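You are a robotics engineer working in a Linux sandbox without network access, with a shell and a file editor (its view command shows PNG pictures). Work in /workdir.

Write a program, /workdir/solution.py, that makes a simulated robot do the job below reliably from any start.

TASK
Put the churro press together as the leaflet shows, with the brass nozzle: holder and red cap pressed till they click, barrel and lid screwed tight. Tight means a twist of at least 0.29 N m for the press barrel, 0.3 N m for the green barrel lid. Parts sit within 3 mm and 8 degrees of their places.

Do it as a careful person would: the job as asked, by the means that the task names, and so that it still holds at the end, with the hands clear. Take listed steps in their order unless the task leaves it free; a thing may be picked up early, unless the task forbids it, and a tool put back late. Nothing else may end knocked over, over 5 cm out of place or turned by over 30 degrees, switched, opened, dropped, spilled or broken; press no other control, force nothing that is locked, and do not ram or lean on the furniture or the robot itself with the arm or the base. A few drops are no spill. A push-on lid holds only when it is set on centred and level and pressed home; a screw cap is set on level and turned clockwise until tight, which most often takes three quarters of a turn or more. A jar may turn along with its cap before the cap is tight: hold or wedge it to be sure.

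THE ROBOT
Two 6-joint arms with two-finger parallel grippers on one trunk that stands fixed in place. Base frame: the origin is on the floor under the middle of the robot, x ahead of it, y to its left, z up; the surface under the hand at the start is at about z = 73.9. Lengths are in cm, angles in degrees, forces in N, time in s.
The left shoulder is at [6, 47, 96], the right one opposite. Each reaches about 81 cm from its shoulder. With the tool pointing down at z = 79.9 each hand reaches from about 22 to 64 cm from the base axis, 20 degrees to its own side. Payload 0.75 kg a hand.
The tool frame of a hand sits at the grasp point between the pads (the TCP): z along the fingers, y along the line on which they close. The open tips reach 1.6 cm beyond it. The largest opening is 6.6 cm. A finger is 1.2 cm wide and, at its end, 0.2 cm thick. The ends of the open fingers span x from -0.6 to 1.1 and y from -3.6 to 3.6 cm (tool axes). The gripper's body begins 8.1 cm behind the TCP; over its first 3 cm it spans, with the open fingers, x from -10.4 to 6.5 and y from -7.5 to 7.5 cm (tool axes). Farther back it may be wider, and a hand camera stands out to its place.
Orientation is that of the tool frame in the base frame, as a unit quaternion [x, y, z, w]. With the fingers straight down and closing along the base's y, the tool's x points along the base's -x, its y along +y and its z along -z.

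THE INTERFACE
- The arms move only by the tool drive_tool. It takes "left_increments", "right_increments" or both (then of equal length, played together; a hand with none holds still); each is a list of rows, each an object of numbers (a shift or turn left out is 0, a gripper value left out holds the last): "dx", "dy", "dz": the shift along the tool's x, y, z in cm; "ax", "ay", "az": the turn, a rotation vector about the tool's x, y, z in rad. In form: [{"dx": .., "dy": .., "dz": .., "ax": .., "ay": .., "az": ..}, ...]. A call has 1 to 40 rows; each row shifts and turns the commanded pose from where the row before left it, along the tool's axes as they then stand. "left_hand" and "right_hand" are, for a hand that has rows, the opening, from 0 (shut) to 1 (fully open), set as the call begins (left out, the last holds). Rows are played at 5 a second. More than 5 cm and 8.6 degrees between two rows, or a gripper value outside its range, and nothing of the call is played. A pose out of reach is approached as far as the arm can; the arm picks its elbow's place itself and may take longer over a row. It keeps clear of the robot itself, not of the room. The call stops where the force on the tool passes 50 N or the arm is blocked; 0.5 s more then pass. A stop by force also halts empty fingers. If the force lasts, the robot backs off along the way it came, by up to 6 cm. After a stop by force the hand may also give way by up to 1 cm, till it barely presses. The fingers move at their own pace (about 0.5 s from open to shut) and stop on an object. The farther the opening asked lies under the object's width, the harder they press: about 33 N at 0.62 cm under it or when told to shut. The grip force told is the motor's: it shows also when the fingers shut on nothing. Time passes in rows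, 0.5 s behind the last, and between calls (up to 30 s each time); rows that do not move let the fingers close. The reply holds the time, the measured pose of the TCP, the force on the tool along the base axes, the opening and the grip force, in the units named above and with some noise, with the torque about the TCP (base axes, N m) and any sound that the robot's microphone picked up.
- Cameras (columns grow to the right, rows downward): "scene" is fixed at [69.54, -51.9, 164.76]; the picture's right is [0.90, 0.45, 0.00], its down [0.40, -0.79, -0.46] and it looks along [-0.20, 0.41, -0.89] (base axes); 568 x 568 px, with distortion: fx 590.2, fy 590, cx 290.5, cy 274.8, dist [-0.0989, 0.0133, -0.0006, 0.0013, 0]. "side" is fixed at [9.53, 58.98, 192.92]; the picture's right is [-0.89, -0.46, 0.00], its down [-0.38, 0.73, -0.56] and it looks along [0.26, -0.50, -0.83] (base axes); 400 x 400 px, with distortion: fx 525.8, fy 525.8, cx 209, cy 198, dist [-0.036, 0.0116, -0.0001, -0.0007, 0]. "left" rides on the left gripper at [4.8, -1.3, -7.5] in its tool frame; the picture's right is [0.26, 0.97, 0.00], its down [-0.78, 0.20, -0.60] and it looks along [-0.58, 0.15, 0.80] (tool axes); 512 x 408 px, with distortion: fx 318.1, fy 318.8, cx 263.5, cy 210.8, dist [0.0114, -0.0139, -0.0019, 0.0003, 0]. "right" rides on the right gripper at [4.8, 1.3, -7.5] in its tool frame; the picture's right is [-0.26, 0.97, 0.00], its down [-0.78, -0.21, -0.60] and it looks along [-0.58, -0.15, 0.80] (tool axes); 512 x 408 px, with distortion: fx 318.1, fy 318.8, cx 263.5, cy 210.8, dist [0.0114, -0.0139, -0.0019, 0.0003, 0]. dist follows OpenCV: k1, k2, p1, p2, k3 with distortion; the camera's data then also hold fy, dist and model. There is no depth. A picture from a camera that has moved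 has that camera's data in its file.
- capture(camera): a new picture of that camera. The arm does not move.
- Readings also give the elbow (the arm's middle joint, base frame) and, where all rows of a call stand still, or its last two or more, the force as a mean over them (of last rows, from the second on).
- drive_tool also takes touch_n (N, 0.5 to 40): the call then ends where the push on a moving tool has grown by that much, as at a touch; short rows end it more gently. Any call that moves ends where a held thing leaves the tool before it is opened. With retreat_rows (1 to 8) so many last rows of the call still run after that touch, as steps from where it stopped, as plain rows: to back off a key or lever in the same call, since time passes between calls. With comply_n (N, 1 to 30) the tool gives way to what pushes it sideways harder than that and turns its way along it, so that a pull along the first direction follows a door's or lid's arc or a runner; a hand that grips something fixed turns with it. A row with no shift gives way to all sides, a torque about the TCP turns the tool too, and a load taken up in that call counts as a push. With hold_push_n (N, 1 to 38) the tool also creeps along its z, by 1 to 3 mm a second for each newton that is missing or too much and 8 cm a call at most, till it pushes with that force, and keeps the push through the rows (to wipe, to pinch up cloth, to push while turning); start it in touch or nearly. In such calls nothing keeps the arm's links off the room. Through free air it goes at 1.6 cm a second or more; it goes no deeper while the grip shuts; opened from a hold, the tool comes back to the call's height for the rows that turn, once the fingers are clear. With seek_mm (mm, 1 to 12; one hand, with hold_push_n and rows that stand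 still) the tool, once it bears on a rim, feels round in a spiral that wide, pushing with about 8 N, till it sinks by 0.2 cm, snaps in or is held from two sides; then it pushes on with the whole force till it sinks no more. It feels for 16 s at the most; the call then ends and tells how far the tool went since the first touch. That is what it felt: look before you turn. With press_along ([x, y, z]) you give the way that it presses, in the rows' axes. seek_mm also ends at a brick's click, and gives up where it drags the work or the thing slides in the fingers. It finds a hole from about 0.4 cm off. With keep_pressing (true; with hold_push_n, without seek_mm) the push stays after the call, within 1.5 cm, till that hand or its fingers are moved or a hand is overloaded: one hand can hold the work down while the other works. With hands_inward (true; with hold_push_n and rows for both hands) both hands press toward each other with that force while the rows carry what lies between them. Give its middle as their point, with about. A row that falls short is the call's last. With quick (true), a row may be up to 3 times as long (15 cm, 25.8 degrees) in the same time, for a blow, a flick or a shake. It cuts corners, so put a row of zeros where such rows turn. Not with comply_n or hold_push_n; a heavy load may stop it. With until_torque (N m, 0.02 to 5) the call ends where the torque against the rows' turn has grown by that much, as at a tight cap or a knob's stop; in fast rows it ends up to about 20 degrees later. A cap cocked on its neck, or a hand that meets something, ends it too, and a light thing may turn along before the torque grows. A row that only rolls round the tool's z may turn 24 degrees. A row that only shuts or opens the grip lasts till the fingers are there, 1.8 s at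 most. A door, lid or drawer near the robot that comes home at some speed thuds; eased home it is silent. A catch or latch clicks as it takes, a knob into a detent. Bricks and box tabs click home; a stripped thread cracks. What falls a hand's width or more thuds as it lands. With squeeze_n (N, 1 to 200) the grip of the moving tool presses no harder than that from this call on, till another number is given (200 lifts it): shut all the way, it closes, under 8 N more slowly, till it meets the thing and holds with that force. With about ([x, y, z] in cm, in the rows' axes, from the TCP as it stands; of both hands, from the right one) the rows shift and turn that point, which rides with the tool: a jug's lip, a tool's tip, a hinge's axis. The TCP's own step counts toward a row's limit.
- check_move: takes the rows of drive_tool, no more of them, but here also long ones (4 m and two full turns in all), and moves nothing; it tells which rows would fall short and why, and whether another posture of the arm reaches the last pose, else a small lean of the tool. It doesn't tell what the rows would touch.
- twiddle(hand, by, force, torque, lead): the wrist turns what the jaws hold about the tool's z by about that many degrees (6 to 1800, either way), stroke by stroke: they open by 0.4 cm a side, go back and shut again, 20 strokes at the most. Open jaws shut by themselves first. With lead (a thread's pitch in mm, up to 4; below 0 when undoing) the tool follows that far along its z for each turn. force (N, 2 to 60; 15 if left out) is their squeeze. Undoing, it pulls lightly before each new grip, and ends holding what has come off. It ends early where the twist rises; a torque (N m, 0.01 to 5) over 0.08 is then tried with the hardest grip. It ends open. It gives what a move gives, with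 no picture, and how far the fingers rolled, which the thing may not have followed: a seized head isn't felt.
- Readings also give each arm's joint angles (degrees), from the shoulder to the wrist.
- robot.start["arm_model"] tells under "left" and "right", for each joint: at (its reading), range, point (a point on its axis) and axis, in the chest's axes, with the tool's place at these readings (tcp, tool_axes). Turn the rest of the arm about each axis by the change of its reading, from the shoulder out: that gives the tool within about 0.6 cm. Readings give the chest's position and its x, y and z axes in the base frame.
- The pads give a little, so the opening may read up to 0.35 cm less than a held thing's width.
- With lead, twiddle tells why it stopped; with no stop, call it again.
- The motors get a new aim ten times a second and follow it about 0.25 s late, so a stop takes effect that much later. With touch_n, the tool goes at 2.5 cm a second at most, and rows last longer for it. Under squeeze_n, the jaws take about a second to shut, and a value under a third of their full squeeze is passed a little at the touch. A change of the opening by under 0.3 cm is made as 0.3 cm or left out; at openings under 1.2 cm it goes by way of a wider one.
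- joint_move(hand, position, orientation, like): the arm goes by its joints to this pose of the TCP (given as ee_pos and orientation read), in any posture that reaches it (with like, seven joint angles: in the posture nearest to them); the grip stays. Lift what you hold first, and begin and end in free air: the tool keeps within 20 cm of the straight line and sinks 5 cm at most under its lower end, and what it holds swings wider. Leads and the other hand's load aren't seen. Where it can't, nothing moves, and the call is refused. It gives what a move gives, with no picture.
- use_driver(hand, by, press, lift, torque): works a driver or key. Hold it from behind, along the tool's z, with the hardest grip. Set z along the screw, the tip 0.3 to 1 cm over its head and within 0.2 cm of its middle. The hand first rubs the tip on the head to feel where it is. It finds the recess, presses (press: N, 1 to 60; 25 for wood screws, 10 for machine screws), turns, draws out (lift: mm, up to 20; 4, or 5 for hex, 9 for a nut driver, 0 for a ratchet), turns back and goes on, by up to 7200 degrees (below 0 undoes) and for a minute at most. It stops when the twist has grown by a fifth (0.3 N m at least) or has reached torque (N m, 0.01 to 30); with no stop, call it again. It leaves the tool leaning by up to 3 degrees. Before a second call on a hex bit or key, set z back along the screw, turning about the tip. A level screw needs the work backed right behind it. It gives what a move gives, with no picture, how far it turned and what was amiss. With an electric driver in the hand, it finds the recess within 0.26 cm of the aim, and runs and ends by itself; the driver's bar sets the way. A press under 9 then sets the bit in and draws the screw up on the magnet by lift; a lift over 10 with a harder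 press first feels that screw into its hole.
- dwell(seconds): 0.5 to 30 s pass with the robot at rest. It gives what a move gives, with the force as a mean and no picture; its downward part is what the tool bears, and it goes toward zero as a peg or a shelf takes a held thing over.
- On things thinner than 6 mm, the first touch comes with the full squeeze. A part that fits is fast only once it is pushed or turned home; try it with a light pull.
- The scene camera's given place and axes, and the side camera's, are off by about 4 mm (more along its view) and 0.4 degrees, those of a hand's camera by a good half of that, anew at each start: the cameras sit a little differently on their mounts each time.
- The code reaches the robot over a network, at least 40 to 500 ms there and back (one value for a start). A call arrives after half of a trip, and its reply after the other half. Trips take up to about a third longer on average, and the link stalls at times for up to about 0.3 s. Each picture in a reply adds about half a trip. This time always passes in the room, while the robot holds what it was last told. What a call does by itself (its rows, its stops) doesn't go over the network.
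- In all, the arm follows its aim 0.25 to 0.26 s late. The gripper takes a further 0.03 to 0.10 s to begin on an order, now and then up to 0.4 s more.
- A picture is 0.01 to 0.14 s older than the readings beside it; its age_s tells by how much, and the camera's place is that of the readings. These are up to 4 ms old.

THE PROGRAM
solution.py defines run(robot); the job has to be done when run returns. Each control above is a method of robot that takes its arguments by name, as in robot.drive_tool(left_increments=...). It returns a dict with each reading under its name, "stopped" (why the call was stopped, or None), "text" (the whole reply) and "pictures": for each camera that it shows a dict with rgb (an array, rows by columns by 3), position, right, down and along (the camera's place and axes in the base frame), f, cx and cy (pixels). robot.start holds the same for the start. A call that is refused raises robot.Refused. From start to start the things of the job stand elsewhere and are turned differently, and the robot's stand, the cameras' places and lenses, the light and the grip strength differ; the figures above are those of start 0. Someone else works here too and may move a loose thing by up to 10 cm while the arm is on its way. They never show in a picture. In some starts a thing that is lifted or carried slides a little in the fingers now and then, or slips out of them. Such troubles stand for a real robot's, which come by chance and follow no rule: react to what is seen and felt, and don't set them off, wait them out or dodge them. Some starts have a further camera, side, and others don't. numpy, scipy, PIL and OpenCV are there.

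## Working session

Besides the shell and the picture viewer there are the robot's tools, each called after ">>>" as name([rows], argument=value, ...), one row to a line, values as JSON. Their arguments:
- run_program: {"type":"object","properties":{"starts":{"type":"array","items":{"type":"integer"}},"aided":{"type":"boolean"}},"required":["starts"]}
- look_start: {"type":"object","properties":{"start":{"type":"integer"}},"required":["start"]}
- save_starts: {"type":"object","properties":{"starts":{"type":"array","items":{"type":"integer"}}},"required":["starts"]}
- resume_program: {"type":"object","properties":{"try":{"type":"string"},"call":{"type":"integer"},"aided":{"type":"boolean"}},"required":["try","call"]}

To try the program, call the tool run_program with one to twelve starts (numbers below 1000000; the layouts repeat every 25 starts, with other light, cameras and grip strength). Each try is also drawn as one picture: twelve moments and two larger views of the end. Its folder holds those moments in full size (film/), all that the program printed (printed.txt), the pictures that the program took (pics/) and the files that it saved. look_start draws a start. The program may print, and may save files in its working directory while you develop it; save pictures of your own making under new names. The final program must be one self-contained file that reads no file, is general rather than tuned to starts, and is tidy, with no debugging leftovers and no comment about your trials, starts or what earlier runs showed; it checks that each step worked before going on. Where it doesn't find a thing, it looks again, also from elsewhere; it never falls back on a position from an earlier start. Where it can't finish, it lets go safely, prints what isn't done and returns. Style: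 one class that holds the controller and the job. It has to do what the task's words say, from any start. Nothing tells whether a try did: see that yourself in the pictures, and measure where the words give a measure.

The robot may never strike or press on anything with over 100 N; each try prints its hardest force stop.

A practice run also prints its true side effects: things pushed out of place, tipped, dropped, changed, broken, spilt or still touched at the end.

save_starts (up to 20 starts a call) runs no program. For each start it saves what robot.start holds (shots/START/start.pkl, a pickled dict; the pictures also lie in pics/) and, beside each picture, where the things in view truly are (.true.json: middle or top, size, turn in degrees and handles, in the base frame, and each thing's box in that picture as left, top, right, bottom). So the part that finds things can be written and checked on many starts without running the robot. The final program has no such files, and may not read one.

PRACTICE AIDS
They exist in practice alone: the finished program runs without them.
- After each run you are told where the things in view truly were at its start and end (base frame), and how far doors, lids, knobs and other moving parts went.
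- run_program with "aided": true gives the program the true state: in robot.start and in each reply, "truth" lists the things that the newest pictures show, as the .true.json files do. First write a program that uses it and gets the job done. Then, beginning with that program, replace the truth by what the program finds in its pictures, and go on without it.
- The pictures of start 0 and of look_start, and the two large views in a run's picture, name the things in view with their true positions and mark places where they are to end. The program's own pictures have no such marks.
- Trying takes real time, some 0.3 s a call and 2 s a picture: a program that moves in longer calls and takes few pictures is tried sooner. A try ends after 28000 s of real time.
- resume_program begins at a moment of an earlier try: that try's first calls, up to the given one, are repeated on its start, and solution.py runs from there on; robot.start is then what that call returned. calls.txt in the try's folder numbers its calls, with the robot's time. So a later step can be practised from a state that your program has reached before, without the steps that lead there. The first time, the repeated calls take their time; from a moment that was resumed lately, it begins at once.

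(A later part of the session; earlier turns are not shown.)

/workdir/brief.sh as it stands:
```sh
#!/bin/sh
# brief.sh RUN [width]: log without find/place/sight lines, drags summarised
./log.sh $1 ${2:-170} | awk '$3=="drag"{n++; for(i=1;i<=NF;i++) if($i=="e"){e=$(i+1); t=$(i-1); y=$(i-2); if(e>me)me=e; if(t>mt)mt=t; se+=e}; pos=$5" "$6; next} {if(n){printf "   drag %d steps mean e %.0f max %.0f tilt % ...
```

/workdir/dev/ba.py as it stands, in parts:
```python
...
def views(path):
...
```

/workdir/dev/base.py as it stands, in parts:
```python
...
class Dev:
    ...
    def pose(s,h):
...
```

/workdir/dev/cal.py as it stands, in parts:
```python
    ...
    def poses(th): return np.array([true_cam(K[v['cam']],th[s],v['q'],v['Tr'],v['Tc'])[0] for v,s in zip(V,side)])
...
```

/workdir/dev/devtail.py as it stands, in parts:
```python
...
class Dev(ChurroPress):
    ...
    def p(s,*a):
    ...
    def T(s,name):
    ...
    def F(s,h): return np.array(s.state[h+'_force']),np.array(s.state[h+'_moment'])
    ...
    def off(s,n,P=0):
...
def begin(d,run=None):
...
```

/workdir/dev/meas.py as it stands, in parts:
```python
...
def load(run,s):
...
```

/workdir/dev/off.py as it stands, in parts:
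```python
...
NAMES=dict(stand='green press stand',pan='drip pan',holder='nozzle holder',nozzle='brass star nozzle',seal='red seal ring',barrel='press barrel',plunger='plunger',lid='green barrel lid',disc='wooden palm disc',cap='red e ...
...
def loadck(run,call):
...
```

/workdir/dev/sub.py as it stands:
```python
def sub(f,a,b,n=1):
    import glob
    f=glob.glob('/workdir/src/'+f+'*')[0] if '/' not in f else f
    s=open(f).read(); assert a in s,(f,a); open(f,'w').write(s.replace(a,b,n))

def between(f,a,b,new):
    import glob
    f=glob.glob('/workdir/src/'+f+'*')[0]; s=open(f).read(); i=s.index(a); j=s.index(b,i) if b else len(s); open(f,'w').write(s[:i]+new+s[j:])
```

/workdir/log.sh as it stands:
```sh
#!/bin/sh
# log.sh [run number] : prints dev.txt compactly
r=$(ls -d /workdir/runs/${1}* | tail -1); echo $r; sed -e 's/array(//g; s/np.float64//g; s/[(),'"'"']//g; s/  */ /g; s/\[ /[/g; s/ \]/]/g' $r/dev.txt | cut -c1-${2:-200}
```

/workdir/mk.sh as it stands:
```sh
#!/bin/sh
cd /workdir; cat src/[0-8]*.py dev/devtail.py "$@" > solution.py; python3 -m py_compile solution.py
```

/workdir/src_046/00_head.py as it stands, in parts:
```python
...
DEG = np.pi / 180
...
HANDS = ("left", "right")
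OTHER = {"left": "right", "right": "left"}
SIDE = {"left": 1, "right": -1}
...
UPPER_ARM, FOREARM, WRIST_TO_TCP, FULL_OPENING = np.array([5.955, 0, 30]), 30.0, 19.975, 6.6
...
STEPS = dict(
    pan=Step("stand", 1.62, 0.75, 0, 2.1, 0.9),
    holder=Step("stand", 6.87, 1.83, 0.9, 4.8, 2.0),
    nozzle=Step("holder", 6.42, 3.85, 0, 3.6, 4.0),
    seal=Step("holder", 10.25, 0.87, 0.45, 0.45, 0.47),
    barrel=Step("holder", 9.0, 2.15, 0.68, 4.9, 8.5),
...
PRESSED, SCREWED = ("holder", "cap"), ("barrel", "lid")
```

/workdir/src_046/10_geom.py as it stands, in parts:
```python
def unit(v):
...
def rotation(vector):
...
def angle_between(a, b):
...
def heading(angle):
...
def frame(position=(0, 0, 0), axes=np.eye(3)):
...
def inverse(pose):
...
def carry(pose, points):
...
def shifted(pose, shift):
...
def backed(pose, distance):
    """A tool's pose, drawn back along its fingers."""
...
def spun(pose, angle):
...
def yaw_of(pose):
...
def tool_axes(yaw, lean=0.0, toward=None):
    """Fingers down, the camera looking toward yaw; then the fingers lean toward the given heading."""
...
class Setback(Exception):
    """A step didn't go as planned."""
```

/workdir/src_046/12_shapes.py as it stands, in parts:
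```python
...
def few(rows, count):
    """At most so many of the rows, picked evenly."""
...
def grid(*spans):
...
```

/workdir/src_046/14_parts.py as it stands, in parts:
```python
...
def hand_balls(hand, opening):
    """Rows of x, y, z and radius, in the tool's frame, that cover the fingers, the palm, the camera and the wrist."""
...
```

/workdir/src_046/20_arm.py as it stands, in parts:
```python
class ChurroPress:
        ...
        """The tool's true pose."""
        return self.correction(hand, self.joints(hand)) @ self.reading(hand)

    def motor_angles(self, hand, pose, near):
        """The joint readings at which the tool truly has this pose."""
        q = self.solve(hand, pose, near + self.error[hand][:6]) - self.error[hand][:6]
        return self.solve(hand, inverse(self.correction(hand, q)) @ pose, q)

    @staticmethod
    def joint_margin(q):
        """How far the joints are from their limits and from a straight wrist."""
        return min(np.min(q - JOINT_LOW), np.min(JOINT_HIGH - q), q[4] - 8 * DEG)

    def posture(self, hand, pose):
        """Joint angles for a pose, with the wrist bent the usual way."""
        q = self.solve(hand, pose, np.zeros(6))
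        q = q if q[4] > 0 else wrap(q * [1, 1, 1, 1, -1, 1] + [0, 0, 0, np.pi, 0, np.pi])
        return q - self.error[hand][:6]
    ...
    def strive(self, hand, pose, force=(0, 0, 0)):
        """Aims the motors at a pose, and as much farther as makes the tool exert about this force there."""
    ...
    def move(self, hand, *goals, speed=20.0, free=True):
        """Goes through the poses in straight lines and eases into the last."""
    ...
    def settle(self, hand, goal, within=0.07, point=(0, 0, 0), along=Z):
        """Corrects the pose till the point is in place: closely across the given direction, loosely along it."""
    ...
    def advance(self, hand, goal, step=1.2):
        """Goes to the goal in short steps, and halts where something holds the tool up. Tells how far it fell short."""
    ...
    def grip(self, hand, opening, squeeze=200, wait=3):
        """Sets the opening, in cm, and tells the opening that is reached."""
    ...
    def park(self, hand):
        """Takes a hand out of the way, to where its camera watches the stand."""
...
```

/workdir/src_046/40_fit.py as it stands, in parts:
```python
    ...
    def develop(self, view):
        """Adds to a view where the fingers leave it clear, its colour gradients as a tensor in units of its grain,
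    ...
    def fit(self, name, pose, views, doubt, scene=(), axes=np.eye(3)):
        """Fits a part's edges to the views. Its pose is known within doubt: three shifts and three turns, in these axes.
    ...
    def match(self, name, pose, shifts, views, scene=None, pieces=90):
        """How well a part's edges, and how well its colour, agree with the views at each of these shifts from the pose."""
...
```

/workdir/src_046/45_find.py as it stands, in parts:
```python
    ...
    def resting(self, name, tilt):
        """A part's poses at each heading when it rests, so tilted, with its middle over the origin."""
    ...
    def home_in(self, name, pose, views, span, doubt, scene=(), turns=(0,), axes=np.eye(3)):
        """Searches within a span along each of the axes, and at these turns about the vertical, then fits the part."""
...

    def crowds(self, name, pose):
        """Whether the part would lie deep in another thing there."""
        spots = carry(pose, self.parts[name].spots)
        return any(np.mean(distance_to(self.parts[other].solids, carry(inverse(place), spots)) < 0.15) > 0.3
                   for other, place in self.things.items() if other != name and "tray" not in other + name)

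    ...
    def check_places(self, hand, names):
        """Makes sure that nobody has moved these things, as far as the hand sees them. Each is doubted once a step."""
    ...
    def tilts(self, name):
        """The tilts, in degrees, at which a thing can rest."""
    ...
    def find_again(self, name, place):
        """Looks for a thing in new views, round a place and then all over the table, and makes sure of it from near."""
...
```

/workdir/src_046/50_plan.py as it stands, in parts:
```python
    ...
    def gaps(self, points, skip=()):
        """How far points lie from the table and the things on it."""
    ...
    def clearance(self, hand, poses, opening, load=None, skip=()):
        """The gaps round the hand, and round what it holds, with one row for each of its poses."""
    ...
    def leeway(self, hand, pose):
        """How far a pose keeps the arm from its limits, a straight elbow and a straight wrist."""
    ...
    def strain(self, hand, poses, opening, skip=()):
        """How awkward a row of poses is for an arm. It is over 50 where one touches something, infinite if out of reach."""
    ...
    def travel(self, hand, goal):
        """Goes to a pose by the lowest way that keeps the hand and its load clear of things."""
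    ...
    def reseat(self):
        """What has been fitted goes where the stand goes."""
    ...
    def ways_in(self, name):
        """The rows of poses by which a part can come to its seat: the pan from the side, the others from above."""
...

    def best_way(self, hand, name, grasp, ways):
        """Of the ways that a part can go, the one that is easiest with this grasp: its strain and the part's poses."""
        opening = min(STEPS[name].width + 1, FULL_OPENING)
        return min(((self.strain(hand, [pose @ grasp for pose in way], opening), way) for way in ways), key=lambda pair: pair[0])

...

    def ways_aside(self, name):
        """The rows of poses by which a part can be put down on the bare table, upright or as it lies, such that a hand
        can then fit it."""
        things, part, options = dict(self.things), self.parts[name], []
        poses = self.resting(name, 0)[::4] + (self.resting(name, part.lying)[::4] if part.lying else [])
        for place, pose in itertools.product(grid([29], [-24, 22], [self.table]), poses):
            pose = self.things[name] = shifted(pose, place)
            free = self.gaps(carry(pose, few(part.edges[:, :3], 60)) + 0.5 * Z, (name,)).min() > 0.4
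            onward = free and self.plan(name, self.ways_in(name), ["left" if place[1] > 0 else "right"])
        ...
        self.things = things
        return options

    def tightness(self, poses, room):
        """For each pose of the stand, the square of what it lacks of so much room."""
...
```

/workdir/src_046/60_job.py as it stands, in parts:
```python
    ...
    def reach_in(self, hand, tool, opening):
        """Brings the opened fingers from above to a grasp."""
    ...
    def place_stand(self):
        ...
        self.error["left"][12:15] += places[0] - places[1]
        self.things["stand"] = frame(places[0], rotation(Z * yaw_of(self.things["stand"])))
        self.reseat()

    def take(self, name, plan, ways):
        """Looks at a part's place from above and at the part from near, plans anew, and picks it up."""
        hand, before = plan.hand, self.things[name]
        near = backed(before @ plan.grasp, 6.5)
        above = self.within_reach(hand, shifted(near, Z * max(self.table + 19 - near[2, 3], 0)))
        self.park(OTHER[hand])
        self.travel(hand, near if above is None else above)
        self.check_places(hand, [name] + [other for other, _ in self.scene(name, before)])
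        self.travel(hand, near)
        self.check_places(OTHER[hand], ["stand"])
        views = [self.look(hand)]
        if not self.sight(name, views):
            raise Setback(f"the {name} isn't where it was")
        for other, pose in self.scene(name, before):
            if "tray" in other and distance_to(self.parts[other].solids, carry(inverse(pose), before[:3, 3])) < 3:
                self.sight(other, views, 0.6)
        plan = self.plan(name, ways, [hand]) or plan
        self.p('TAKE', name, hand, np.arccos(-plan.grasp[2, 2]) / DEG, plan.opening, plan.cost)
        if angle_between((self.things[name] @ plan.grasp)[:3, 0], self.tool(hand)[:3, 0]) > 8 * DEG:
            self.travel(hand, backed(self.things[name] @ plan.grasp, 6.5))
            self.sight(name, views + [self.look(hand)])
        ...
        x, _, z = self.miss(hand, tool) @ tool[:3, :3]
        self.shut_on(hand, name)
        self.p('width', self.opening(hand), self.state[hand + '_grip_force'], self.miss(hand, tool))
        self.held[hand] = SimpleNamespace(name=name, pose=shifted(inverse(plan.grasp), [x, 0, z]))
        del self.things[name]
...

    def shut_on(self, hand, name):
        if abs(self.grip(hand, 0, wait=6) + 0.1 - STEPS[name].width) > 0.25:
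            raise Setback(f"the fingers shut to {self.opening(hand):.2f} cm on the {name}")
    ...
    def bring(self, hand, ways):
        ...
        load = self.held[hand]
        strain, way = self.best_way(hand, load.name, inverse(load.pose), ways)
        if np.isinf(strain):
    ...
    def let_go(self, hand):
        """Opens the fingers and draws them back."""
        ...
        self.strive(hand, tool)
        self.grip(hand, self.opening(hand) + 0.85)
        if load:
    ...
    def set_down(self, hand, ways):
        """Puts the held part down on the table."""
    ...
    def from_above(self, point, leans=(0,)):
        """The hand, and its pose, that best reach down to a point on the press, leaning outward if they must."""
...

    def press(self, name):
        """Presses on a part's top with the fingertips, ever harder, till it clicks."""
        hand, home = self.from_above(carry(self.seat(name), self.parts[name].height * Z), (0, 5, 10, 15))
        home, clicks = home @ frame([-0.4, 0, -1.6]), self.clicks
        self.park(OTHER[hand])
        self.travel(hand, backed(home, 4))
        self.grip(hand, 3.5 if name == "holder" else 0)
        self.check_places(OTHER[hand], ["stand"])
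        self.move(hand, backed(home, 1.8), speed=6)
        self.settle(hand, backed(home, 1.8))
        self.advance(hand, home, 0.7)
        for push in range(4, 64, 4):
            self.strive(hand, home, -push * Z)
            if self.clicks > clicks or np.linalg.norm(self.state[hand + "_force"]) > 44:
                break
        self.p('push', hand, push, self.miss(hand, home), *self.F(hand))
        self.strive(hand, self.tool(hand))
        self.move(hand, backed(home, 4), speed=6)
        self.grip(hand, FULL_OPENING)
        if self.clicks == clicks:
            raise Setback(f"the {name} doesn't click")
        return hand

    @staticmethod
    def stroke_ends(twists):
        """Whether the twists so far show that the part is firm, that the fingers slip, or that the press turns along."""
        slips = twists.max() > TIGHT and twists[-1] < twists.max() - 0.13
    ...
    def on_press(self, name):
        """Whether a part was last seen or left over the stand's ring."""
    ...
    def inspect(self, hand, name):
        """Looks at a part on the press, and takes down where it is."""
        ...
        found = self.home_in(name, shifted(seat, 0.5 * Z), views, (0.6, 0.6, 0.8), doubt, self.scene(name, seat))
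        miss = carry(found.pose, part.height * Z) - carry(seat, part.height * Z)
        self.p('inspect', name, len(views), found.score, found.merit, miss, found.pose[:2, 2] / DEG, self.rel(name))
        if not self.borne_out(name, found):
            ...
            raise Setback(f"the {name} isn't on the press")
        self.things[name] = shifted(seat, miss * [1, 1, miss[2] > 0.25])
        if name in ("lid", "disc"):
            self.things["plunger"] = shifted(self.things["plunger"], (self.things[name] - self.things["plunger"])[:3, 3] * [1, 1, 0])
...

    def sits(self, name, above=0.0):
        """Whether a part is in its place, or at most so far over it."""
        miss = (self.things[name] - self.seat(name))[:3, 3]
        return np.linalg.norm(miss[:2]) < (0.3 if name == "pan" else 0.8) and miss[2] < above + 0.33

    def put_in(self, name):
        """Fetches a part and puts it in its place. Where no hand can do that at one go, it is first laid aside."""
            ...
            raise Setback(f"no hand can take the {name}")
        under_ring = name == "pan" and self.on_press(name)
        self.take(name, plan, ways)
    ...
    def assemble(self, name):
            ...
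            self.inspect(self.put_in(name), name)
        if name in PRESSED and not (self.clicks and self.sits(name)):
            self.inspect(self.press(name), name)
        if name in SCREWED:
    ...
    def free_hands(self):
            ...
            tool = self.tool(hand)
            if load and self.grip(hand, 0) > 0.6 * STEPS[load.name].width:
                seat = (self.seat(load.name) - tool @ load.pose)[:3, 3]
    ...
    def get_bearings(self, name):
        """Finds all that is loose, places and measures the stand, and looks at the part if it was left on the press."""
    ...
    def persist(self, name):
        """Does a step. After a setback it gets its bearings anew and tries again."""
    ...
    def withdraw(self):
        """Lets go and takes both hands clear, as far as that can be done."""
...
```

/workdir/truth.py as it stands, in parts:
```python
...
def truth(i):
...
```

View /workdir/pics/a.png

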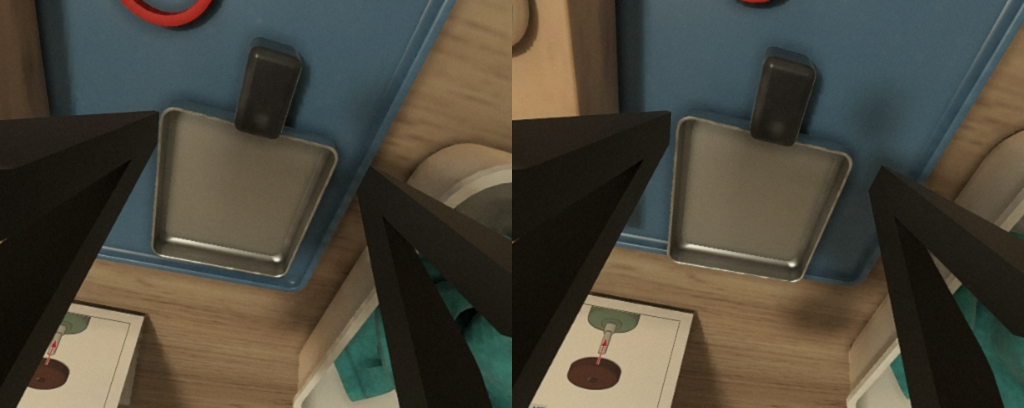

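```bash
cd /workdir && python3 - <<'E'
exec(open('/workdir/dev/sub.py').read())
sub('45','''    def crowds(self, name, pose):''','''    def allow_lean(self, name, found, views):
        """The same fit, unless the part fits clearly better when it leans."""
        centre, scene = carry(found.pose, self.parts[name].middle), self.scene(name, found.pose)
        doubt = [0.3, 0.3, 0.3, 0.1, 0.1, 0.05 * (self.parts[name].turns > 1)]
        leaned = [frame(centre, rotation(11 * DEG * heading(way))) @ shifted(found.pose, -centre) for way in np.arange(6) * 60 * DEG]
        best = max((self.home_in(name, pose, views, (0.4, 0.4, 0.5), doubt, scene) for pose in leaned), key=lambda fit: fit.score)
        self.p('lean', name, found.score, best.score, angle_between(best.pose[:3, 2], Z) / DEG)
        return best if best.score > 1.1 * found.score else found

    def crowds(self, name, pose):''')
E
cat > dev/insp.py <<'E'
exec(open('/workdir/dev/off.py').read())
import re,time
for run in sorted(sum((glob.glob(f'/workdir/runs/{a}*/views.pkl') for a in sys.argv[2:]),[])):
    run=run[:-10]; V,M=pickle.load(open(run+'/views.pkl','rb')); cks=sorted(int(f.split('_')[-1][:-4]) for f in glob.glob(run+'/ck_*'))
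    for l in open(run+'/dev.txt'):
        m=re.match(r'\[(\d+) \d+s\] inspect (\w+) (\d)',l)
        if not m or (sys.argv[1]!='all' and m[2] not in sys.argv[1].split(',')): continue
        n,name,k=int(m[1]),m[2],int(m[3]); ck=[c for c in cks if c>=n] or cks[-1:]
        d=loadck(run.split('/')[-1],ck[0]); views=[v for v in V if v.n<=n][-k:]
        for v in views: d.develop(v)
        seat=d.things[name]=d.seat(name); part=d.parts[name]; t=time.time()
        found=d.home_in(name,shifted(seat,.5*Z),views,(.6,.6,.8),[0.3, 0.3, 0.3, 0.02, 0.02, 0.05 * (part.turns > 1)],d.scene(name,seat))
        print(run.split('/')[-1],n,'true',views[-1].truth[NAMES[name]]['tilt'],'level %.0f'%(angle_between(found.pose[:3,2],Z)/DEG),end=' '); d.allow_lean(name,found,views)
        for v in views: del v.tensor,v.waves,v.chroma
E
time python3 dev/insp.py holder,seal 040 045 046
```

```text
040_start55 187 true 2 level 2 lean holder 0.55 0.56 3.94
040_start55 209 true 0 level 1 lean holder 0.63 0.63 1.56
040_start55 301 true 0 level 1 lean seal 0.7 0.71 3.22
040_start60 216 true 1 level 1 lean holder 0.58 0.58 0.9
040_start60 248 true 0 level 1 lean holder 0.63 0.65 1.0
040_start60 376 true 14 level 4 lean seal 0.47 0.6 13.41
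040_start60 437 true 14 level 2 lean seal 0.44 0.56 16.04
040_start61 232 true 0 level 1 lean holder 0.63 0.63 1.02
040_start61 258 true 0 level 1 lean holder 0.7 0.7 1.57
040_start61 363 true 13 level 1 lean seal 0.5 0.65 13.78
040_start62 208 true 0 level 1 lean holder 0.64 0.64 1.89
040_start62 235 true 0 level 2 lean holder 0.68 0.69 2.78
040_start62 314 true 0 level 1 lean seal 0.71 0.72 2.14
040_start64 404 true 0 level 1 lean holder 0.68 0.69 1.0
040_start64 425 true 0 level 1 lean holder 0.66 0.67 1.81
040_start64 529 true 0 level 1 lean seal 0.72 0.73 1.72
040_start65 194 true 1 level 1 lean holder 0.62 0.61 1.18
040_start65 217 true 0 level 1 lean holder 0.69 0.71 0.58
040_start65 303 true 0 level 1 lean seal 0.68 0.68 1.1
040_start70 188 true 1 level 2 lean holder 0.67 0.68 2.09
040_start70 209 true 0 level 0 lean holder 0.72 0.72 0.75
040_start70 587 true 2 level 1 lean seal 0.7 0.7 1.24
040_start72 193 true 0 level 1 lean holder 0.54 0.55 1.03
040_start72 215 true 0 level 1 lean holder 0.6 0.6 1.75
040_start72 302 true 0 level 1 lean seal 0.7 0.71 1.4
046_start78 315 true 1 level 2 lean holder 0.61 0.62 1.61
046_start78 343 true 0 level 1 lean holder 0.68 0.69 1.24
046_start78 425 true 0 level 2 lean seal 0.69 0.7 2.28
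046_start80 253 true 14 level 4 lean holder 0.41 0.58 13.61
046_start80 337 true 10 level 6 lean holder 0.56 0.65 11.38
046_start80 428 true 10 level 4 lean holder 0.53 0.66 10.45
046_start80 519 true 10 level 5 lean holder 0.55 0.65 10.87
046_start81 215 true 1 level 2 lean holder 0.61 0.62 2.62
046_start81 243 true 0 level 1 lean holder 0.68 0.68 1.49
046_start94 232 true 0 level 1 lean holder 0.67 0.67 1.74
046_start94 329 true 0 level 1 lean holder 0.71 0.71 1.54
046_start94 430 true 12 level 3 lean seal 0.45 0.54 12.03
046_start94 491 true 12 level 3 lean seal 0.53 0.67 11.92
046_start98 321 true 3 level 2 lean holder 0.66 0.67 1.96
046_start98 346 true 0 level 0 lean holder 0.72 0.74 0.41
046_start98 430 true 0 level 2 lean seal 0.7 0.7 2.46
real	1m4.405s
user	1m11.534s
sys	0m1.406s
```

```bash
cd /workdir && time python3 dev/insp.py pan,nozzle,barrel,plunger,lid,disc,cap 040_start64 040_start60 040_start55 046 | awk '$10>4 || $4>3 || $9>1.08*$8+0 {print}' | awk '{ if ($4>3 || $10>1.07*$9 || $11>6) print }'
```

```text
040_start55 348 true 0 level 0 lean barrel 0.54 0.33 7.98
040_start55 528 true 0 level 0 lean barrel 0.54 0.36 8.86
040_start55 594 true 0 level 0 lean plunger 0.48 0.25 9.14
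040_start60 482 true 0 level 0 lean barrel 0.55 0.33 7.45
040_start60 659 true 0 level 0 lean barrel 0.57 0.33 9.18
040_start60 707 true 0 level 0 lean plunger 0.51 0.24 10.51
040_start60 1005 true 0 level 0 lean cap 0.57 0.59 6.64
040_start64 258 true 4 level 4 lean pan 0.66 0.67 5.53
040_start64 319 true 4 level 4 lean pan 0.68 0.68 4.92
040_start64 663 true 1 level 1 lean barrel 0.68 0.38 7.45
040_start64 861 true 0 level 0 lean barrel 0.67 0.36 8.85
040_start64 909 true 0 level 0 lean plunger 0.6 0.24 11.0
046_start78 213 true 0 level 1 lean pan 0.13 0.15 16.07
046_start78 518 true 0 level 0 lean barrel 0.56 0.3 9.89
046_start78 693 true 0 level 0 lean barrel 0.58 0.35 8.16
046_start78 740 true 0 level 0 lean plunger 0.53 0.25 9.46
046_start80 172 true 0 level 2 lean pan 0.23 0.23 13.26
046_start81 143 true 0 level 1 lean pan 0.34 0.36 10.84
046_start94 142 true 0 level 0 lean pan 0.08 0.13 8.56
046_start94 377 true 0 level 0 lean nozzle 0.49 0.5 9.08
046_start94 531 true 0 level 0 lean barrel 0.67 0.36 8.13
046_start94 712 true 0 level 0 lean barrel 0.64 0.36 9.52
046_start94 761 true 0 level 0 lean plunger 0.51 0.22 9.87
046_start98 210 true 0 level 1 lean pan 0.14 0.15 11.75
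046_start98 469 true 0 level 0 lean barrel 0.65 0.36 8.97
046_start98 651 true 0 level 0 lean barrel 0.67 0.38 8.68
046_start98 699 true 0 level 0 lean plunger 0.58 0.24 9.25
046_start98 1023 true 0 level 0 lean cap 0.64 0.64 8.44
real	1m31.344s
user	1m37.897s
sys	0m1.049s
```

```bash
cd /workdir && python3 - <<'E'
exec(open('/workdir/dev/sub.py').read())
# let go wider
sub('60','self.grip(hand, self.opening(hand) + 0.85)','self.grip(hand, self.opening(hand) + (2 if load else 0.6), wait=5)')
# inspect with lean
sub('60','''        miss = carry(found.pose, part.height * Z) - carry(seat, part.height * Z)
''','''        found = self.allow_lean(name, found, views)
        miss = carry(found.pose, part.height * Z) - carry(seat, part.height * Z)
''')
sub('60','''        self.things[name] = shifted(seat, miss * [1, 1, miss[2] > 0.25])
''','''        cocked = angle_between(found.pose[:3, 2], Z) > 6.5 * DEG
        self.things[name] = found.pose if cocked else shifted(seat, miss * [1, 1, miss[2] > 0.25])
''')
between('60','    def sits(self','    def put_in(self','''    def sits(self, name, above=0.0):
        """Whether a part is level, and in its place or at most so far over it."""
        miss, level = (self.things[name] - self.seat(name))[:3, 3], angle_between(self.things[name][:3, 2], Z) < 3 * DEG
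        return level and np.linalg.norm(miss[:2]) < (0.3 if name == "pan" else 0.8) and miss[2] < above + 0.33

''')
between('60','    def press(self','    @staticmethod\n    def stroke_ends','''    def press(self, name):
        """Presses on a part's top with the fingertips, ever harder, till it clicks; on the seal's high side, lightly."""
        top = carry(self.seat(name), self.parts[name].height * Z) - 2.1 * (name == "seal") * unit(self.things[name][:3, 2] * [1, 1, 0])
        hand, home = self.from_above(top, (0, 5, 10, 15))
        home, clicks = home @ frame([-0.4, 0, -1.6]), self.clicks
        self.park(OTHER[hand])
        self.travel(hand, backed(home, 4))
        self.grip(hand, 3.5 if name == "holder" else 0)
        self.check_places(OTHER[hand], ["stand"])
        self.move(hand, backed(home, 1.8), speed=6)
        self.settle(hand, backed(home, 1.8))
        self.advance(hand, home, 0.7)
        with contextlib.suppress(Setback):  # The jolt of the click may stop the arm.
            for push in range(4, 64 if name in PRESSED else 8, 4):
                self.strive(hand, home, -push * Z)
                if self.clicks > clicks or np.linalg.norm(self.state[hand + "_force"]) > 44:
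                    break
        self.p('push', hand, push, self.miss(hand, home), *self.F(hand))
        self.strive(hand, self.tool(hand))
        self.move(hand, backed(home, 4), speed=6)
        self.grip(hand, FULL_OPENING)
        if name in PRESSED and self.clicks == clicks:
            raise Setback(f"the {name} doesn't click")
        return hand

''')
sub('60','''        if name in PRESSED and not (self.clicks and self.sits(name)):
''','''        if name in PRESSED and not self.clicks or name in (*PRESSED, "seal") and not self.sits(name):
''')
# pan
sub('60','''        self.things["stand"] = frame(places[0], rotation(Z * yaw_of(self.things["stand"])))
        self.reseat()
''','''        self.things["stand"] = frame(places[0], rotation(Z * yaw_of(self.things["stand"])))
        self.reseat()
        if "pan" in self.done and not self.on_press("holder"):
            self.push_pan_home()

    def push_pan_home(self):
        """Pushes the pan back to its stop, if it has crept out while the stand was drawn."""
        for _ in range(2):
            self.inspect("right", "pan")
            seat = self.seat("pan")
            plan = carry(inverse(seat), self.things["pan"][:3, 3])[0] < -0.12 and self.plan("pan", [[seat]])
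            if not plan:
                break
            grasp = shifted(plan.grasp, [0.5, 0, 0.8])
            self.park(OTHER[plan.hand])
            self.travel(plan.hand, backed(seat @ grasp, 6))
            self.reach_in(plan.hand, self.things["pan"] @ grasp, plan.opening)
            self.shut_on(plan.hand, "pan", plan.width)
            self.advance(plan.hand, seat @ shifted(grasp, 0.35 * X), 0.7)
            self.let_go(plan.hand)
        if not self.sits("pan"):
            raise Setback("the pan has left its place")
''')
sub('60','(2 if load else 0.6), wait=5','(2 if load else 1), wait=5')
# widths
sub('60','''        self.shut_on(hand, name)
        self.p('width',''','''        self.shut_on(hand, name, plan.width)
        self.p('width',''')
sub('60','SimpleNamespace(name=name, pose=shifted(inverse(plan.grasp), [x, 0, z]))','SimpleNamespace(name=name, pose=shifted(inverse(plan.grasp), [x, 0, z]), width=plan.width)')
sub('60','''    def shut_on(self, hand, name):
        if abs(self.grip(hand, 0, wait=6) + 0.1 - STEPS[name].width) > 0.25:''','''    def shut_on(self, hand, name, width):
        if abs(self.grip(hand, 0, wait=6) + 0.1 - width) > 0.25:''')
sub('60','''            self.shut_on(hand, name)
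''','''            self.shut_on(hand, name, STEPS[name].width)
''')
sub('60','self.best_way(hand, load.name, inverse(load.pose), ways)','self.best_way(hand, inverse(load.pose), load.width, ways)')
sub('60','0.6 * STEPS[load.name].width','0.6 * load.width')
between('50','    def best_way(self','    def ways_aside(self','''    def best_way(self, hand, grasp, width, ways):
        """Of the ways that a part can go, the one that is easiest with this grasp: its strain and the part's poses."""
        opening = min(width + 1, FULL_OPENING)
        return min(((self.strain(hand, [pose @ grasp for pose in way], opening), way) for way in ways), key=lambda pair: pair[0])

    def grasps(self, hand, name, higher):
        """The ways to grip a part as it rests: how unfavourable each is, the tool's pose in the part's frame, and the width.

        The pan is taken by its handle, the seal by its wall, and the others across their axes. A short part that lies
        against something can also be taken by its ends, to be laid aside."""
        pose, part, tips, width = self.things[name], self.parts[name], STEPS[name].tips, STEPS[name].width
        if pose[2, 2] > 0.7:
            for spin, lean in grid(np.arange(0, 360, 180 if name == "pan" else 15), (0, 10, 20, 30, 40, -10, -20, -30)) * DEG:
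                axes = tool_axes(spin, lean)
                contact = [-6.6 * (name == "pan"), 0, tips + higher + 0.5 * np.cos(lean) + 0.5 * abs(np.sin(lean))]
                yield 1.5 * abs(lean), frame(contact - axes @ [0.3, -2.12 * SIDE[hand] * (name == "seal"), 1.1], axes), width
            return
        across, levels = np.arctan2(pose[2, 1], pose[2, 0]), (4.5, 6.5, tips + 0.9) if tips > 5 else (tips + 0.35,)
        pad = np.array([0.3, 0, 0.6 + 1.3 * higher])
        for roll, half, lean, level in grid((0, 12, 24, -12, -24), (0, 180), np.r_[30:150:10, -30:-150:-10], levels):
            axes = tool_axes(across + (half + roll) * DEG, lean * DEG)
            drawback = (abs(lean) + 2 * abs(roll)) * DEG + 0.1 * abs(level - part.middle[2])
            yield drawback, frame(level * Z - axes @ pad, axes), width
        for roll, spin in grid((0, 20, -20), (-90, 90)) * DEG if part.height < 5 else ():
            axes = tool_axes(across + roll, -90 * DEG) @ rotation(Z * spin)
            yield 4 + abs(roll), frame(part.middle - axes @ pad, axes), part.height

    def plan(self, name, ways, hands=HANDS):
        """The hand and the grasp with which a part is best taken and brought along one of the ways, or None.

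        Where room is short, the fingers open less, or grip higher."""
        lift, best, least = Z * (5 if name == "nozzle" else 2.5), None, 50
        options = [(penalty + drawback, hand, grasp, width, min(width + room, FULL_OPENING))
                   for penalty, (room, higher) in enumerate(((1.8, 0), (1.0, 0), (1.2, 0.42)))
                   for hand in hands for drawback, grasp, width in self.grasps(hand, name, higher)]
        for cost, hand, grasp, width, opening in sorted(options, key=lambda option: option[0]):
            if cost + 0.3 > least:
                break
            tool = self.things[name] @ grasp
            cost += self.strain(hand, [backed(tool, 6.5), backed(tool, 2), tool, shifted(tool, lift)], opening)
            if cost < least:
                gap = min(self.clearance(hand, [tool], shut, skip=(name,)).min() for shut in (width, (width + opening) / 2))
                cost += self.best_way(hand, grasp, width, ways)[0] + 10 * max(0.15 - gap, 0) + 50 * (gap < 0)
            if cost < least:
                least, best = cost, SimpleNamespace(hand=hand, grasp=grasp, width=width, opening=opening, lift=lift)
                best.cost = cost  # dev
        return best

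''')
E
cat > /tmp/t.py <<'E'
exec(open('/workdir/dev/off.py').read())
import time
d=loadck('046_start81',320); t=time.time()
print(d.plan('nozzle',d.ways_in('nozzle')),time.time()-t); a=d.ways_aside('nozzle'); print(len(a),time.time()-t)
p=d.plan('nozzle',a); print(p,d.things['nozzle']@p.grasp,time.time()-t)
d=loadck('046_start94',188); print(d.plan('pan',[[d.seat('pan')]]),d.seat('pan')[:3,3])
d=loadck('046_start80',209); print(d.plan('pan',[[d.seat('pan')]]),d.seat('pan')[:3,3])
E
python3 /tmp/t.py; ls runs/046_start94 runs/046_start78| grep ck | tr '\n' ' '
```

```text
None 0.8847301006317139
60 83.69019079208374
ck_163.pkl ck_274.pkl ck_343.pkl ck_389.pkl ck_425.pkl ck_428.pkl ck_482.pkl ck_693.pkl ck_740.pkl ck_954.pkl ck_996.pkl ck_1019.pkl ck_188.pkl ck_250.pkl ck_329.pkl ck_377.pkl ck_430.pkl ck_491.pkl ck_712.pkl ck_761.pkl ck_979.pkl ck_98.pkl Traceback (most recent call last):
  File "/tmp/t.py", line 5, in <module>
    p=d.plan('nozzle',a); print(p,d.things['nozzle']@p.grasp,time.time()-t)
                                                     ^^^^^^^
AttributeError: 'NoneType' object has no attribute 'grasp'
```

```bash
cd /workdir && cat > /tmp/t.py <<'E'
exec(open('/workdir/dev/off.py').read())
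import time,os
d=loadck('046_start81',320); P=d.things['nozzle']; print(P, inverse(d.things['left_tray'])@P)
if not os.path.exists('/tmp/a.pkl'): pickle.dump(d.ways_aside('nozzle'),open('/tmp/a.pkl','wb'))
a=pickle.load(open('/tmp/a.pkl','rb')); print([w[1][:3,2:].T.round(1).tolist() for w in a[::30]])
for higher,op in ((0,6.5),(.42,5.9)):
  for c,g,w in d.grasps('left','nozzle',higher):
    if w>4:
        t=P@g; poses=[backed(t,6.5),backed(t,2),t]; G=d.clearance('left',poses,op)
        print(higher,t[:3,2],t[:3,0],'lee %.0f'%(min(d.leeway('left',p) for p in poses)/DEG),G.min(1),hand_balls('left',op)[G[2].argmin()],'way %.1f'%d.best_way('left',g,w,a)[0])
E
python3 /tmp/t.py
```

```text
[[-0.24 -0.12 -0.96 51.89]
 [ 0.02 -0.99  0.12 19.86]
 [-0.97  0.    0.24 76.37]
 [ 0.    0.    0.    1.  ]] [[-0.25 -0.16 -0.96 -0.42]
 [ 0.03 -0.99  0.15 -2.28]
 [-0.97  0.01  0.25  1.48]
 [ 0.    0.    0.    1.  ]]
[[[0.0, 0.0, 1.0], [29.0, -24.0, 74.8]], [[0.0, 0.0, 1.0], [29.0, 22.0, 74.8]]]
0 [-0.23  0.03 -0.97] [-0.12 -0.99  0.  ] lee 5 [ 1.81 -0.12 -0.32] [ 0.5  -3.25  1.6   0.  ] way 614.0
0 [-0.23  0.03 -0.97] [ 0.12  0.99 -0.  ] lee 4 [ 1.89 -0.12 -0.32] [-0.1   3.25  1.6   0.  ] way 611.6
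0 [-0.26 -0.31 -0.91] [-0.03 -0.94  0.33] lee 8 [ 2.55  0.6  -0.26] [ 0.5 -3.5  1.6  0. ] way 614.0
0 [-0.26 -0.31 -0.91] [ 0.03  0.94 -0.33] lee 8 [ 2.77  0.62 -0.32] [1.18 3.62 1.23 0.  ] way 611.6
0 [-0.18  0.37 -0.91] [-0.19 -0.92 -0.33] lee -7 [ 1.28 -0.12 -0.3 ] [ 0.5  -3.25  1.6   0.  ] way 614.0
0 [-0.18  0.37 -0.91] [0.19 0.92 0.33] lee -7 [ 1.39 -0.12 -0.28] [0.5 3.5 1.6 0. ] way 611.6
0.42 [-0.23  0.03 -0.97] [-0.12 -0.99  0.  ] lee 4 [ 2.38 -0.1  -0.12] [ 1.52 -3.06 -0.34  0.  ] way 614.0
0.42 [-0.23  0.03 -0.97] [ 0.12  0.99 -0.  ] lee 4 [ 2.47 -0.1  -0.12] [-1.03  3.06 -0.34  0.  ] way 611.6
0.42 [-0.26 -0.31 -0.91] [-0.03 -0.94  0.33] lee 8 [3.08 0.6  0.12] [-0.1 -3.2  1.6  0. ] way 614.0
0.42 [-0.26 -0.31 -0.91] [ 0.03  0.94 -0.33] lee 8 [ 3.25  0.6  -0.04] [1.1 3.2 1.6 0. ] way 611.6
0.42 [-0.18  0.37 -0.91] [-0.19 -0.92 -0.33] lee -7 [ 1.79 -0.12 -0.12] [ 1.52 -3.06 -0.34  0.  ] way 614.0
0.42 [-0.18  0.37 -0.91] [0.19 0.92 0.33] lee -7 [ 1.91 -0.12 -0.12] [-1.03  3.06 -0.34  0.  ] way 611.6
```

```bash
cd /workdir && python3 - <<'E'
exec(open('/workdir/dev/sub.py').read())
sub('50','grid((0, 20, -20), (-90, 90))','grid((0, 15, 30, -15, -30), (-90, 90))')
between('50','    def ways_aside(self','    def tightness(self','''    def ways_aside(self, name, ready=True):
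        """The rows of poses by which a part can be put down on the bare table, upright or lying, and ready for a hand
        to fit it from there."""
        things, part, options = dict(self.things), self.parts[name], []
        poses = [pose for tilt in self.tilts(name) for pose in self.resting(name, tilt)[::4]]
        for place, pose in itertools.product(grid([29], [-24, 22], [self.table]), poses):
            pose = self.things[name] = shifted(pose, place)
            free = self.gaps(carry(pose, few(part.edges[:, :3], 60)) + 0.5 * Z, (name,)).min() > 0.4
            if free and (not ready or self.plan(name, self.ways_in(name), ["left" if place[1] > 0 else "right"])):
                spins = np.arange(0, 360, 360 if name == "pan" else 180 if name == "holder" else 12) * DEG
                options += [[shifted(spun(pose, spin), 3 * Z), spun(pose, spin)] for spin in spins]
        self.things = things
        return options

''')
between('60','    def put_in(self','        under_ring =','''    def lay_aside(self, name):
        """Puts a part down where it can be gripped better."""
        for ready in (True, False):
            aside = self.ways_aside(name, ready)
            plan = aside and self.plan(name, aside)
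            if plan:
                self.take(name, plan, aside)
                self.set_down(plan.hand, aside)
                return self.find_again(name, carry(self.things.pop(name), self.parts[name].middle)[:2])
        raise Setback(f"no hand can take the {name}")

    def put_in(self, name):
        """Fetches a part and puts it in its place. Where no hand can do that at one go, it is first laid aside."""
        ways = self.ways_in(name)
        for moves in itertools.count():
            plan = self.plan(name, ways)
            if plan:
                break
            if moves == 3:
                raise Setback(f"no hand can bring the {name} to its place")
            self.lay_aside(name)
''')
E
cat > /tmp/t.py <<'E'
exec(open('/workdir/dev/off.py').read())
import time
d=loadck('046_start81',320); t=time.time()
a=d.ways_aside('nozzle',False); print(len(a),time.time()-t)
p=d.plan('nozzle',a); print(p,d.things['nozzle']@p.grasp,time.time()-t); w=d.best_way(p.hand,p.grasp,p.width,a); print(w)
d.things['nozzle']=w[1][1]; print(d.plan('nozzle',pickle.load(open('/tmp/a.pkl','rb'))),time.time()-t)
d=loadck('046_start94',188); print(d.plan('pan',[[d.seat('pan')]]),d.seat('pan')[:3,3])
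d=loadck('046_start80',209); print(d.plan('pan',[[d.seat('pan')]]),d.seat('pan')[:3,3])
d=loadck('046_start78',274); print(d.plan('pan',[[d.seat('pan')]]),d.seat('pan')[:3,3])
E
python3 /tmp/t.py
```

```text
540 0.01743626594543457
namespace(hand='left', grasp=array([[-0.5 ,  0.  ,  0.87, -0.85],
       [ 0.87, -0.  ,  0.5 , -0.83],
       [ 0.  ,  1.  , -0.  ,  2.35],
       [ 0.  ,  0.  ,  0.  ,  1.  ]]), width=np.float64(4.7), opening=np.float64(5.9), lift=array([0., 0., 5.]), cost=np.float64(9.148184373224735)) [[ 0.01 -0.96 -0.26 49.92]
 [-0.87  0.12 -0.47 20.94]
 [ 0.49  0.24 -0.84 77.75]
 [ 0.    0.    0.    1.  ]] 1.524205207824707
(np.float64(0.17464194808777295), [array([[ 0.22,  0.1 ,  0.97, 26.72],
       [-0.41,  0.91,  0.  , 22.  ],
       [-0.89, -0.39,  0.24, 78.6 ],
       [ 0.  ,  0.  ,  0.  ,  1.  ]]), array([[ 0.22,  0.1 ,  0.97, 26.72],
       [-0.41,  0.91,  0.  , 22.  ],
       [-0.89, -0.39,  0.24, 75.6 ],
       [ 0.  ,  0.  ,  0.  ,  1.  ]])])
namespace(hand='left', grasp=array([[ 0.7 ,  0.41,  0.59, -0.56],
       [ 0.31, -0.91,  0.26, -0.25],
       [ 0.64, -0.  , -0.77,  4.62],
       [ 0.  ,  0.  ,  0.  ,  1.  ]]), width=3.6, opening=5.4, lift=array([0., 0., 5.]), cost=np.float64(2.0030934802360276)) 2.785703182220459
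namespace(hand='right', grasp=array([[-1. ,  0. ,  0. , -6.3],
       [ 0. ,  1. ,  0. ,  0. ],
       [ 0. ,  0. , -1. ,  2.5],
       [ 0. ,  0. ,  0. ,  1. ]]), width=2.1, opening=3.9000000000000004, lift=array([0. , 0. , 2.5]), cost=np.float64(2.8148038424121067)) [28.22 -3.37 76.09]
namespace(hand='right', grasp=array([[-1. ,  0. ,  0. , -6.3],
       [ 0. ,  1. ,  0. ,  0. ],
       [ 0. ,  0. , -1. ,  2.5],
       [ 0. ,  0. ,  0. ,  1. ]]), width=2.1, opening=3.9000000000000004, lift=array([0. , 0. , 2.5]), cost=np.float64(2.603890092139758)) [28.96 -2.64 76.11]
namespace(hand='right', grasp=array([[-1. ,  0. ,  0. , -6.3],
       [ 0. ,  1. ,  0. ,  0. ],
       [ 0. ,  0. , -1. ,  2.5],
       [ 0. ,  0. ,  0. ,  1. ]]), width=2.1, opening=3.9000000000000004, lift=array([0. , 0. , 2.5]), cost=np.float64(2.9157529231978065)) [33.17 -2.35 75.79]
```

```bash
cd /workdir && cat > res.sh <<'E'
#!/bin/sh
# res.sh RUN CALL BEARINGS LAST : build a program that goes on from a checkpoint up to step LAST
cat > /workdir/dev/x_r.py <<EOF
def experiment(d):
    begin(d,($1,$2))
    for h in HANDS:
        if d.held[h] and not hasattr(d.held[h],'width'): d.held[h].width=STEPS[d.held[h].name].width
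    first=$3
    for name in STEPS:
        if name in d.done: continue
        if first: d.get_bearings(name); first=0
        d.persist(name); d.done.append(name)
        if name=='$4': break
    d.withdraw()
EOF
/workdir/mk.sh dev/x_r.py
E
chmod +x res.sh; ./res.sh 46 320 0 seal
```

```text
(no output)
```

>>> resume_program(try="046_start81", call=320, aided=true)

```text
start 81: the program ran to its end; ended at 1210 s after 239 calls; force stops 0; side effects: none; picture: runs/049_start81/film.png
truly, at the start (base frame, cm): green press stand middle [52.4, -1.2, 79.2], turned -95.0 degrees; drip pan middle [52.4, 30.1, 76.8], turned -87.0 degrees; brass star nozzle middle [58.1, 22.0, 77.8], turned -45.0 degrees; red seal ring middle [44.2, 24.5, 75.9], turned -87.0 degrees; plunger middle [57.9, -26.1, 82.3], turned -87.0 degrees; wooden palm disc middle [56.3, -35.6, 76.2], turned 76.0 degrees; nozzle holder middle [48.2, -17.6, 77.1], turned -10.0 degrees; press barrel middle [57.4, -17.1, 81.2], turned -87.0 degrees; green barrel lid middle [46.9, -26.7, 76.5], turned -87.0 degrees; red end cap middle [39.8, -36.2, 75.6], turned -123.0 degrees; plain steel nozzle middle [48.4, 16.5, 78.0], turned -87.0 degrees; nozzle tray middle [51.1, 23.2, 77.1], turned -87.0 degrees; plunger tray middle [52.4, -26.9, 75.4], turned -87.0 degrees
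truly, at the end (base frame, cm): green press stand middle [30.2, -1.9, 79.2], turned -88.0 degrees; drip pan middle [26.4, -2.1, 77.8], turned -89.0 degrees; brass star nozzle middle [29.2, -1.9, 83.6], turned 168.0 degrees; red seal ring middle [29.3, -1.9, 85.5], turned 96.0 degrees; plunger middle [57.9, -26.1, 82.3], turned -87.0 degrees; wooden palm disc middle [56.3, -35.6, 76.2], turned 76.0 degrees; nozzle holder middle [29.2, -1.9, 83.3], turned 92.0 degrees; press barrel middle [57.4, -17.1, 81.2], turned -87.0 degrees; green barrel lid middle [46.9, -26.7, 76.5], turned -87.0 degrees; red end cap middle [39.8, -36.2, 75.6], turned -123.0 degrees; plunger tray middle [52.4, -26.9, 75.4], turned -87.0 degrees; plain steel nozzle middle [48.5, 16.5, 78.0], turned -87.0 degrees; nozzle tray middle [51.1, 23.2, 77.1], turned -87.0 degrees; small teal t-shirt middle [57.7, 48.8, 78.6], its own corners (two of the hem, then the upper outer ends) [[51.1, 48.2, 75.3], [55.7, 48.8, 75.3], [61.5, 40.1, 76.1], [52.6, 53.5, 75.3]], the middle of its top edge [66.9, 47.1, 75.4], 18% lying open; white washing tub middle [57.6, 48.0, 77.3], turned -87.0 degrees
Setback with the nozzle: the left arm stopped in row 8 (left hand): the held thing left the tool; the commanded pose is now the measured one.
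```

```bash
cd /workdir && ./brief.sh 049 | head -60; ./res.sh 46 188 0 seal
```

```text
/workdir/runs/049_start81
[320 632s] CHECKPOINT nozzle
[322 666s] place steel_nozzle 0.44 118
[325 668s] TAKE nozzle left 90.0 5.9 8.49
[331 680s] width 4.62 33.6 [0.02 0.08 0.06]
[332 683s] >> drive_tool {} [stopped in row 8 left hand: the held thing left the tool; the commanded pose is now the measured one]
[333 684s] SETBACK the left arm stopped in row 8 left hand: the held thing left the tool; the commanded pose is now the measured one
[393 846s] CHECKPOINT nozzle
[395 881s] place steel_nozzle 0.42 119
[398 883s] TAKE nozzle left 90.0 5.9 7.97
[404 895s] width 4.62 33.1 [0.05 -0.07 -0.01]
[406 897s] load nozzle 0.66 0.66 [-0.03 0.02 0.02] [-0.5 0.17 0.] off [0.94 -0.95 0.13] tilt 76 76
[409 909s] load nozzle 0.66 0.7 [0.01 -0. 0.02] [0.05 0.1 0.] off [1.08 -0.7 0.19] tilt 76 76
[435 985s] TAKE nozzle left 40.0 5.4 1.93
[445 999s] width 3.51 32.9 [0.15 -0.09 -0.01]
[447 1002s] load nozzle 0.53 0.55 [0.05 0.06 0.01] [0.44 -0.59 0.] off [0.97 -0.57 0.15] tilt 76 76
[449 1010s] load nozzle 0.66 0.66 [0. 0.03 -0.] [0.33 -0.14 0.] off [1.19 -0.69 0.13] tilt 0 1
[470 1051s] sight nozzle 0.5 0.47 0.59 [-0.11 0.07 0.01] off [1.18 -0.7 0.12] tilt 2 0
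[475 1061s] TAKE nozzle left 0.0 5.4 0.86
[482 1075s] width 3.51 33.2 [-0.03 0.01 0.03]
[484 1077s] load nozzle 0.51 0.53 [0.03 0.07 -0.] [0.01 0.56 -0.] off [1.08 -0.66 -0.1] tilt 2 0
[487 1083s] load nozzle 0.52 0.53 [0.1 -0.01 -0.01] [0.24 -0.02 0.] off [0.79 -0.78 -0.09] tilt 1 2
[487 1083s] lineup 0.6 153 [-0.01 -0.01]
[505 1104s] lower 0.16 believed [0. -0.03 6.57] [-0.22 0.45] [-1.9 1.7 3.4] true [0.1 -0.07 6.7] 258.0 1
[516 1124s] lean nozzle 0.57 0.59 4.88
[516 1124s] inspect nozzle 3 0.57 0.6 [0.04 -0.08 -0.05] [-0.88 0.73] true [0.1 -0.07 6.4] 258.0 0
[516 1124s] CHECKPOINT seal
[521 1138s] TAKE seal left 10.0 2.25 1.84
[530 1159s] width 0.41 33.3 [-0.05 0.03 0.02]
[532 1161s] load seal 0.79 0.78 [-0.01 0.08 -0.] [0.29 -1.47 -0.] off [1.07 -0.84 0.04] tilt 2 0
[536 1174s] load seal 0.66 0.69 [0.03 0.05 0.01] [-0.08 0.18 0.] off [0.72 -0.92 -0.09] tilt 1 2
[536 1174s] lineup 0.75 35 [-0.07 -0.16]
[545 1183s] lower -0.03 believed [-0.03 -0.1 10.65] [-0.5 0.83] [3.3 -6.8 11.5] true [0.1 0.03 10.6] 185.0 2
[556 1202s] lean seal 0.7 0.7 1.47
[556 1202s] inspect seal 3 0.7 0.75 [0.05 -0. -0.06] [-0.01 -0.98] true [0.1 0.03 10.2] 184.0 0
```

>>> resume_program(try="046_start94", call=188, aided=true)

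```text
start 94: the program ran to its end; ended at 709 s after 205 calls; force stops 0; side effects: none; picture: runs/050_start94/film.png
truly, at the start (base frame, cm): green press stand middle [50.5, 13.7, 78.8], turned -90.0 degrees; drip pan middle [54.6, 43.6, 76.4], turned -87.0 degrees; brass star nozzle middle [61.8, 26.3, 77.5], turned -57.0 degrees; red seal ring middle [46.4, 38.1, 75.5], turned -87.0 degrees; plunger middle [62.4, -10.4, 81.9], turned -55.0 degrees; wooden palm disc middle [60.1, -21.2, 75.8], turned -87.0 degrees; nozzle holder middle [48.2, -3.5, 76.7], turned -87.0 degrees; press barrel middle [59.2, -2.9, 80.8], turned -87.0 degrees; green barrel lid middle [49.1, -20.4, 76.1], turned 131.0 degrees; red end cap middle [41.0, -16.9, 75.2], turned -18.0 degrees; plain steel nozzle middle [50.7, 30.1, 77.6], turned -87.0 degrees; nozzle tray middle [53.3, 36.8, 76.7], turned -87.0 degrees; plunger tray middle [54.1, -12.7, 75.0], turned -87.0 degrees
truly, at the end (base frame, cm): green press stand middle [30.2, -3.4, 78.8], turned -85.0 degrees; drip pan middle [26.4, -3.7, 77.4], turned -85.0 degrees; brass star nozzle middle [29.3, -3.6, 83.2], turned -115.0 degrees; red seal ring middle [29.3, -3.7, 85.1], turned -70.0 degrees; plunger middle [62.4, -10.4, 81.9], turned -55.0 degrees; wooden palm disc middle [60.1, -21.2, 75.8], turned -87.0 degrees; nozzle holder middle [29.2, -3.5, 83.0], turned -86.0 degrees; press barrel middle [59.2, -2.9, 80.8], turned -87.0 degrees; green barrel lid middle [49.1, -20.4, 76.1], turned 131.0 degrees; red end cap middle [41.0, -16.9, 75.2], turned -18.0 degrees; plain steel nozzle middle [50.7, 30.1, 77.6], turned -87.0 degrees; nozzle tray middle [53.3, 36.8, 76.7], turned -87.0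 degrees
```

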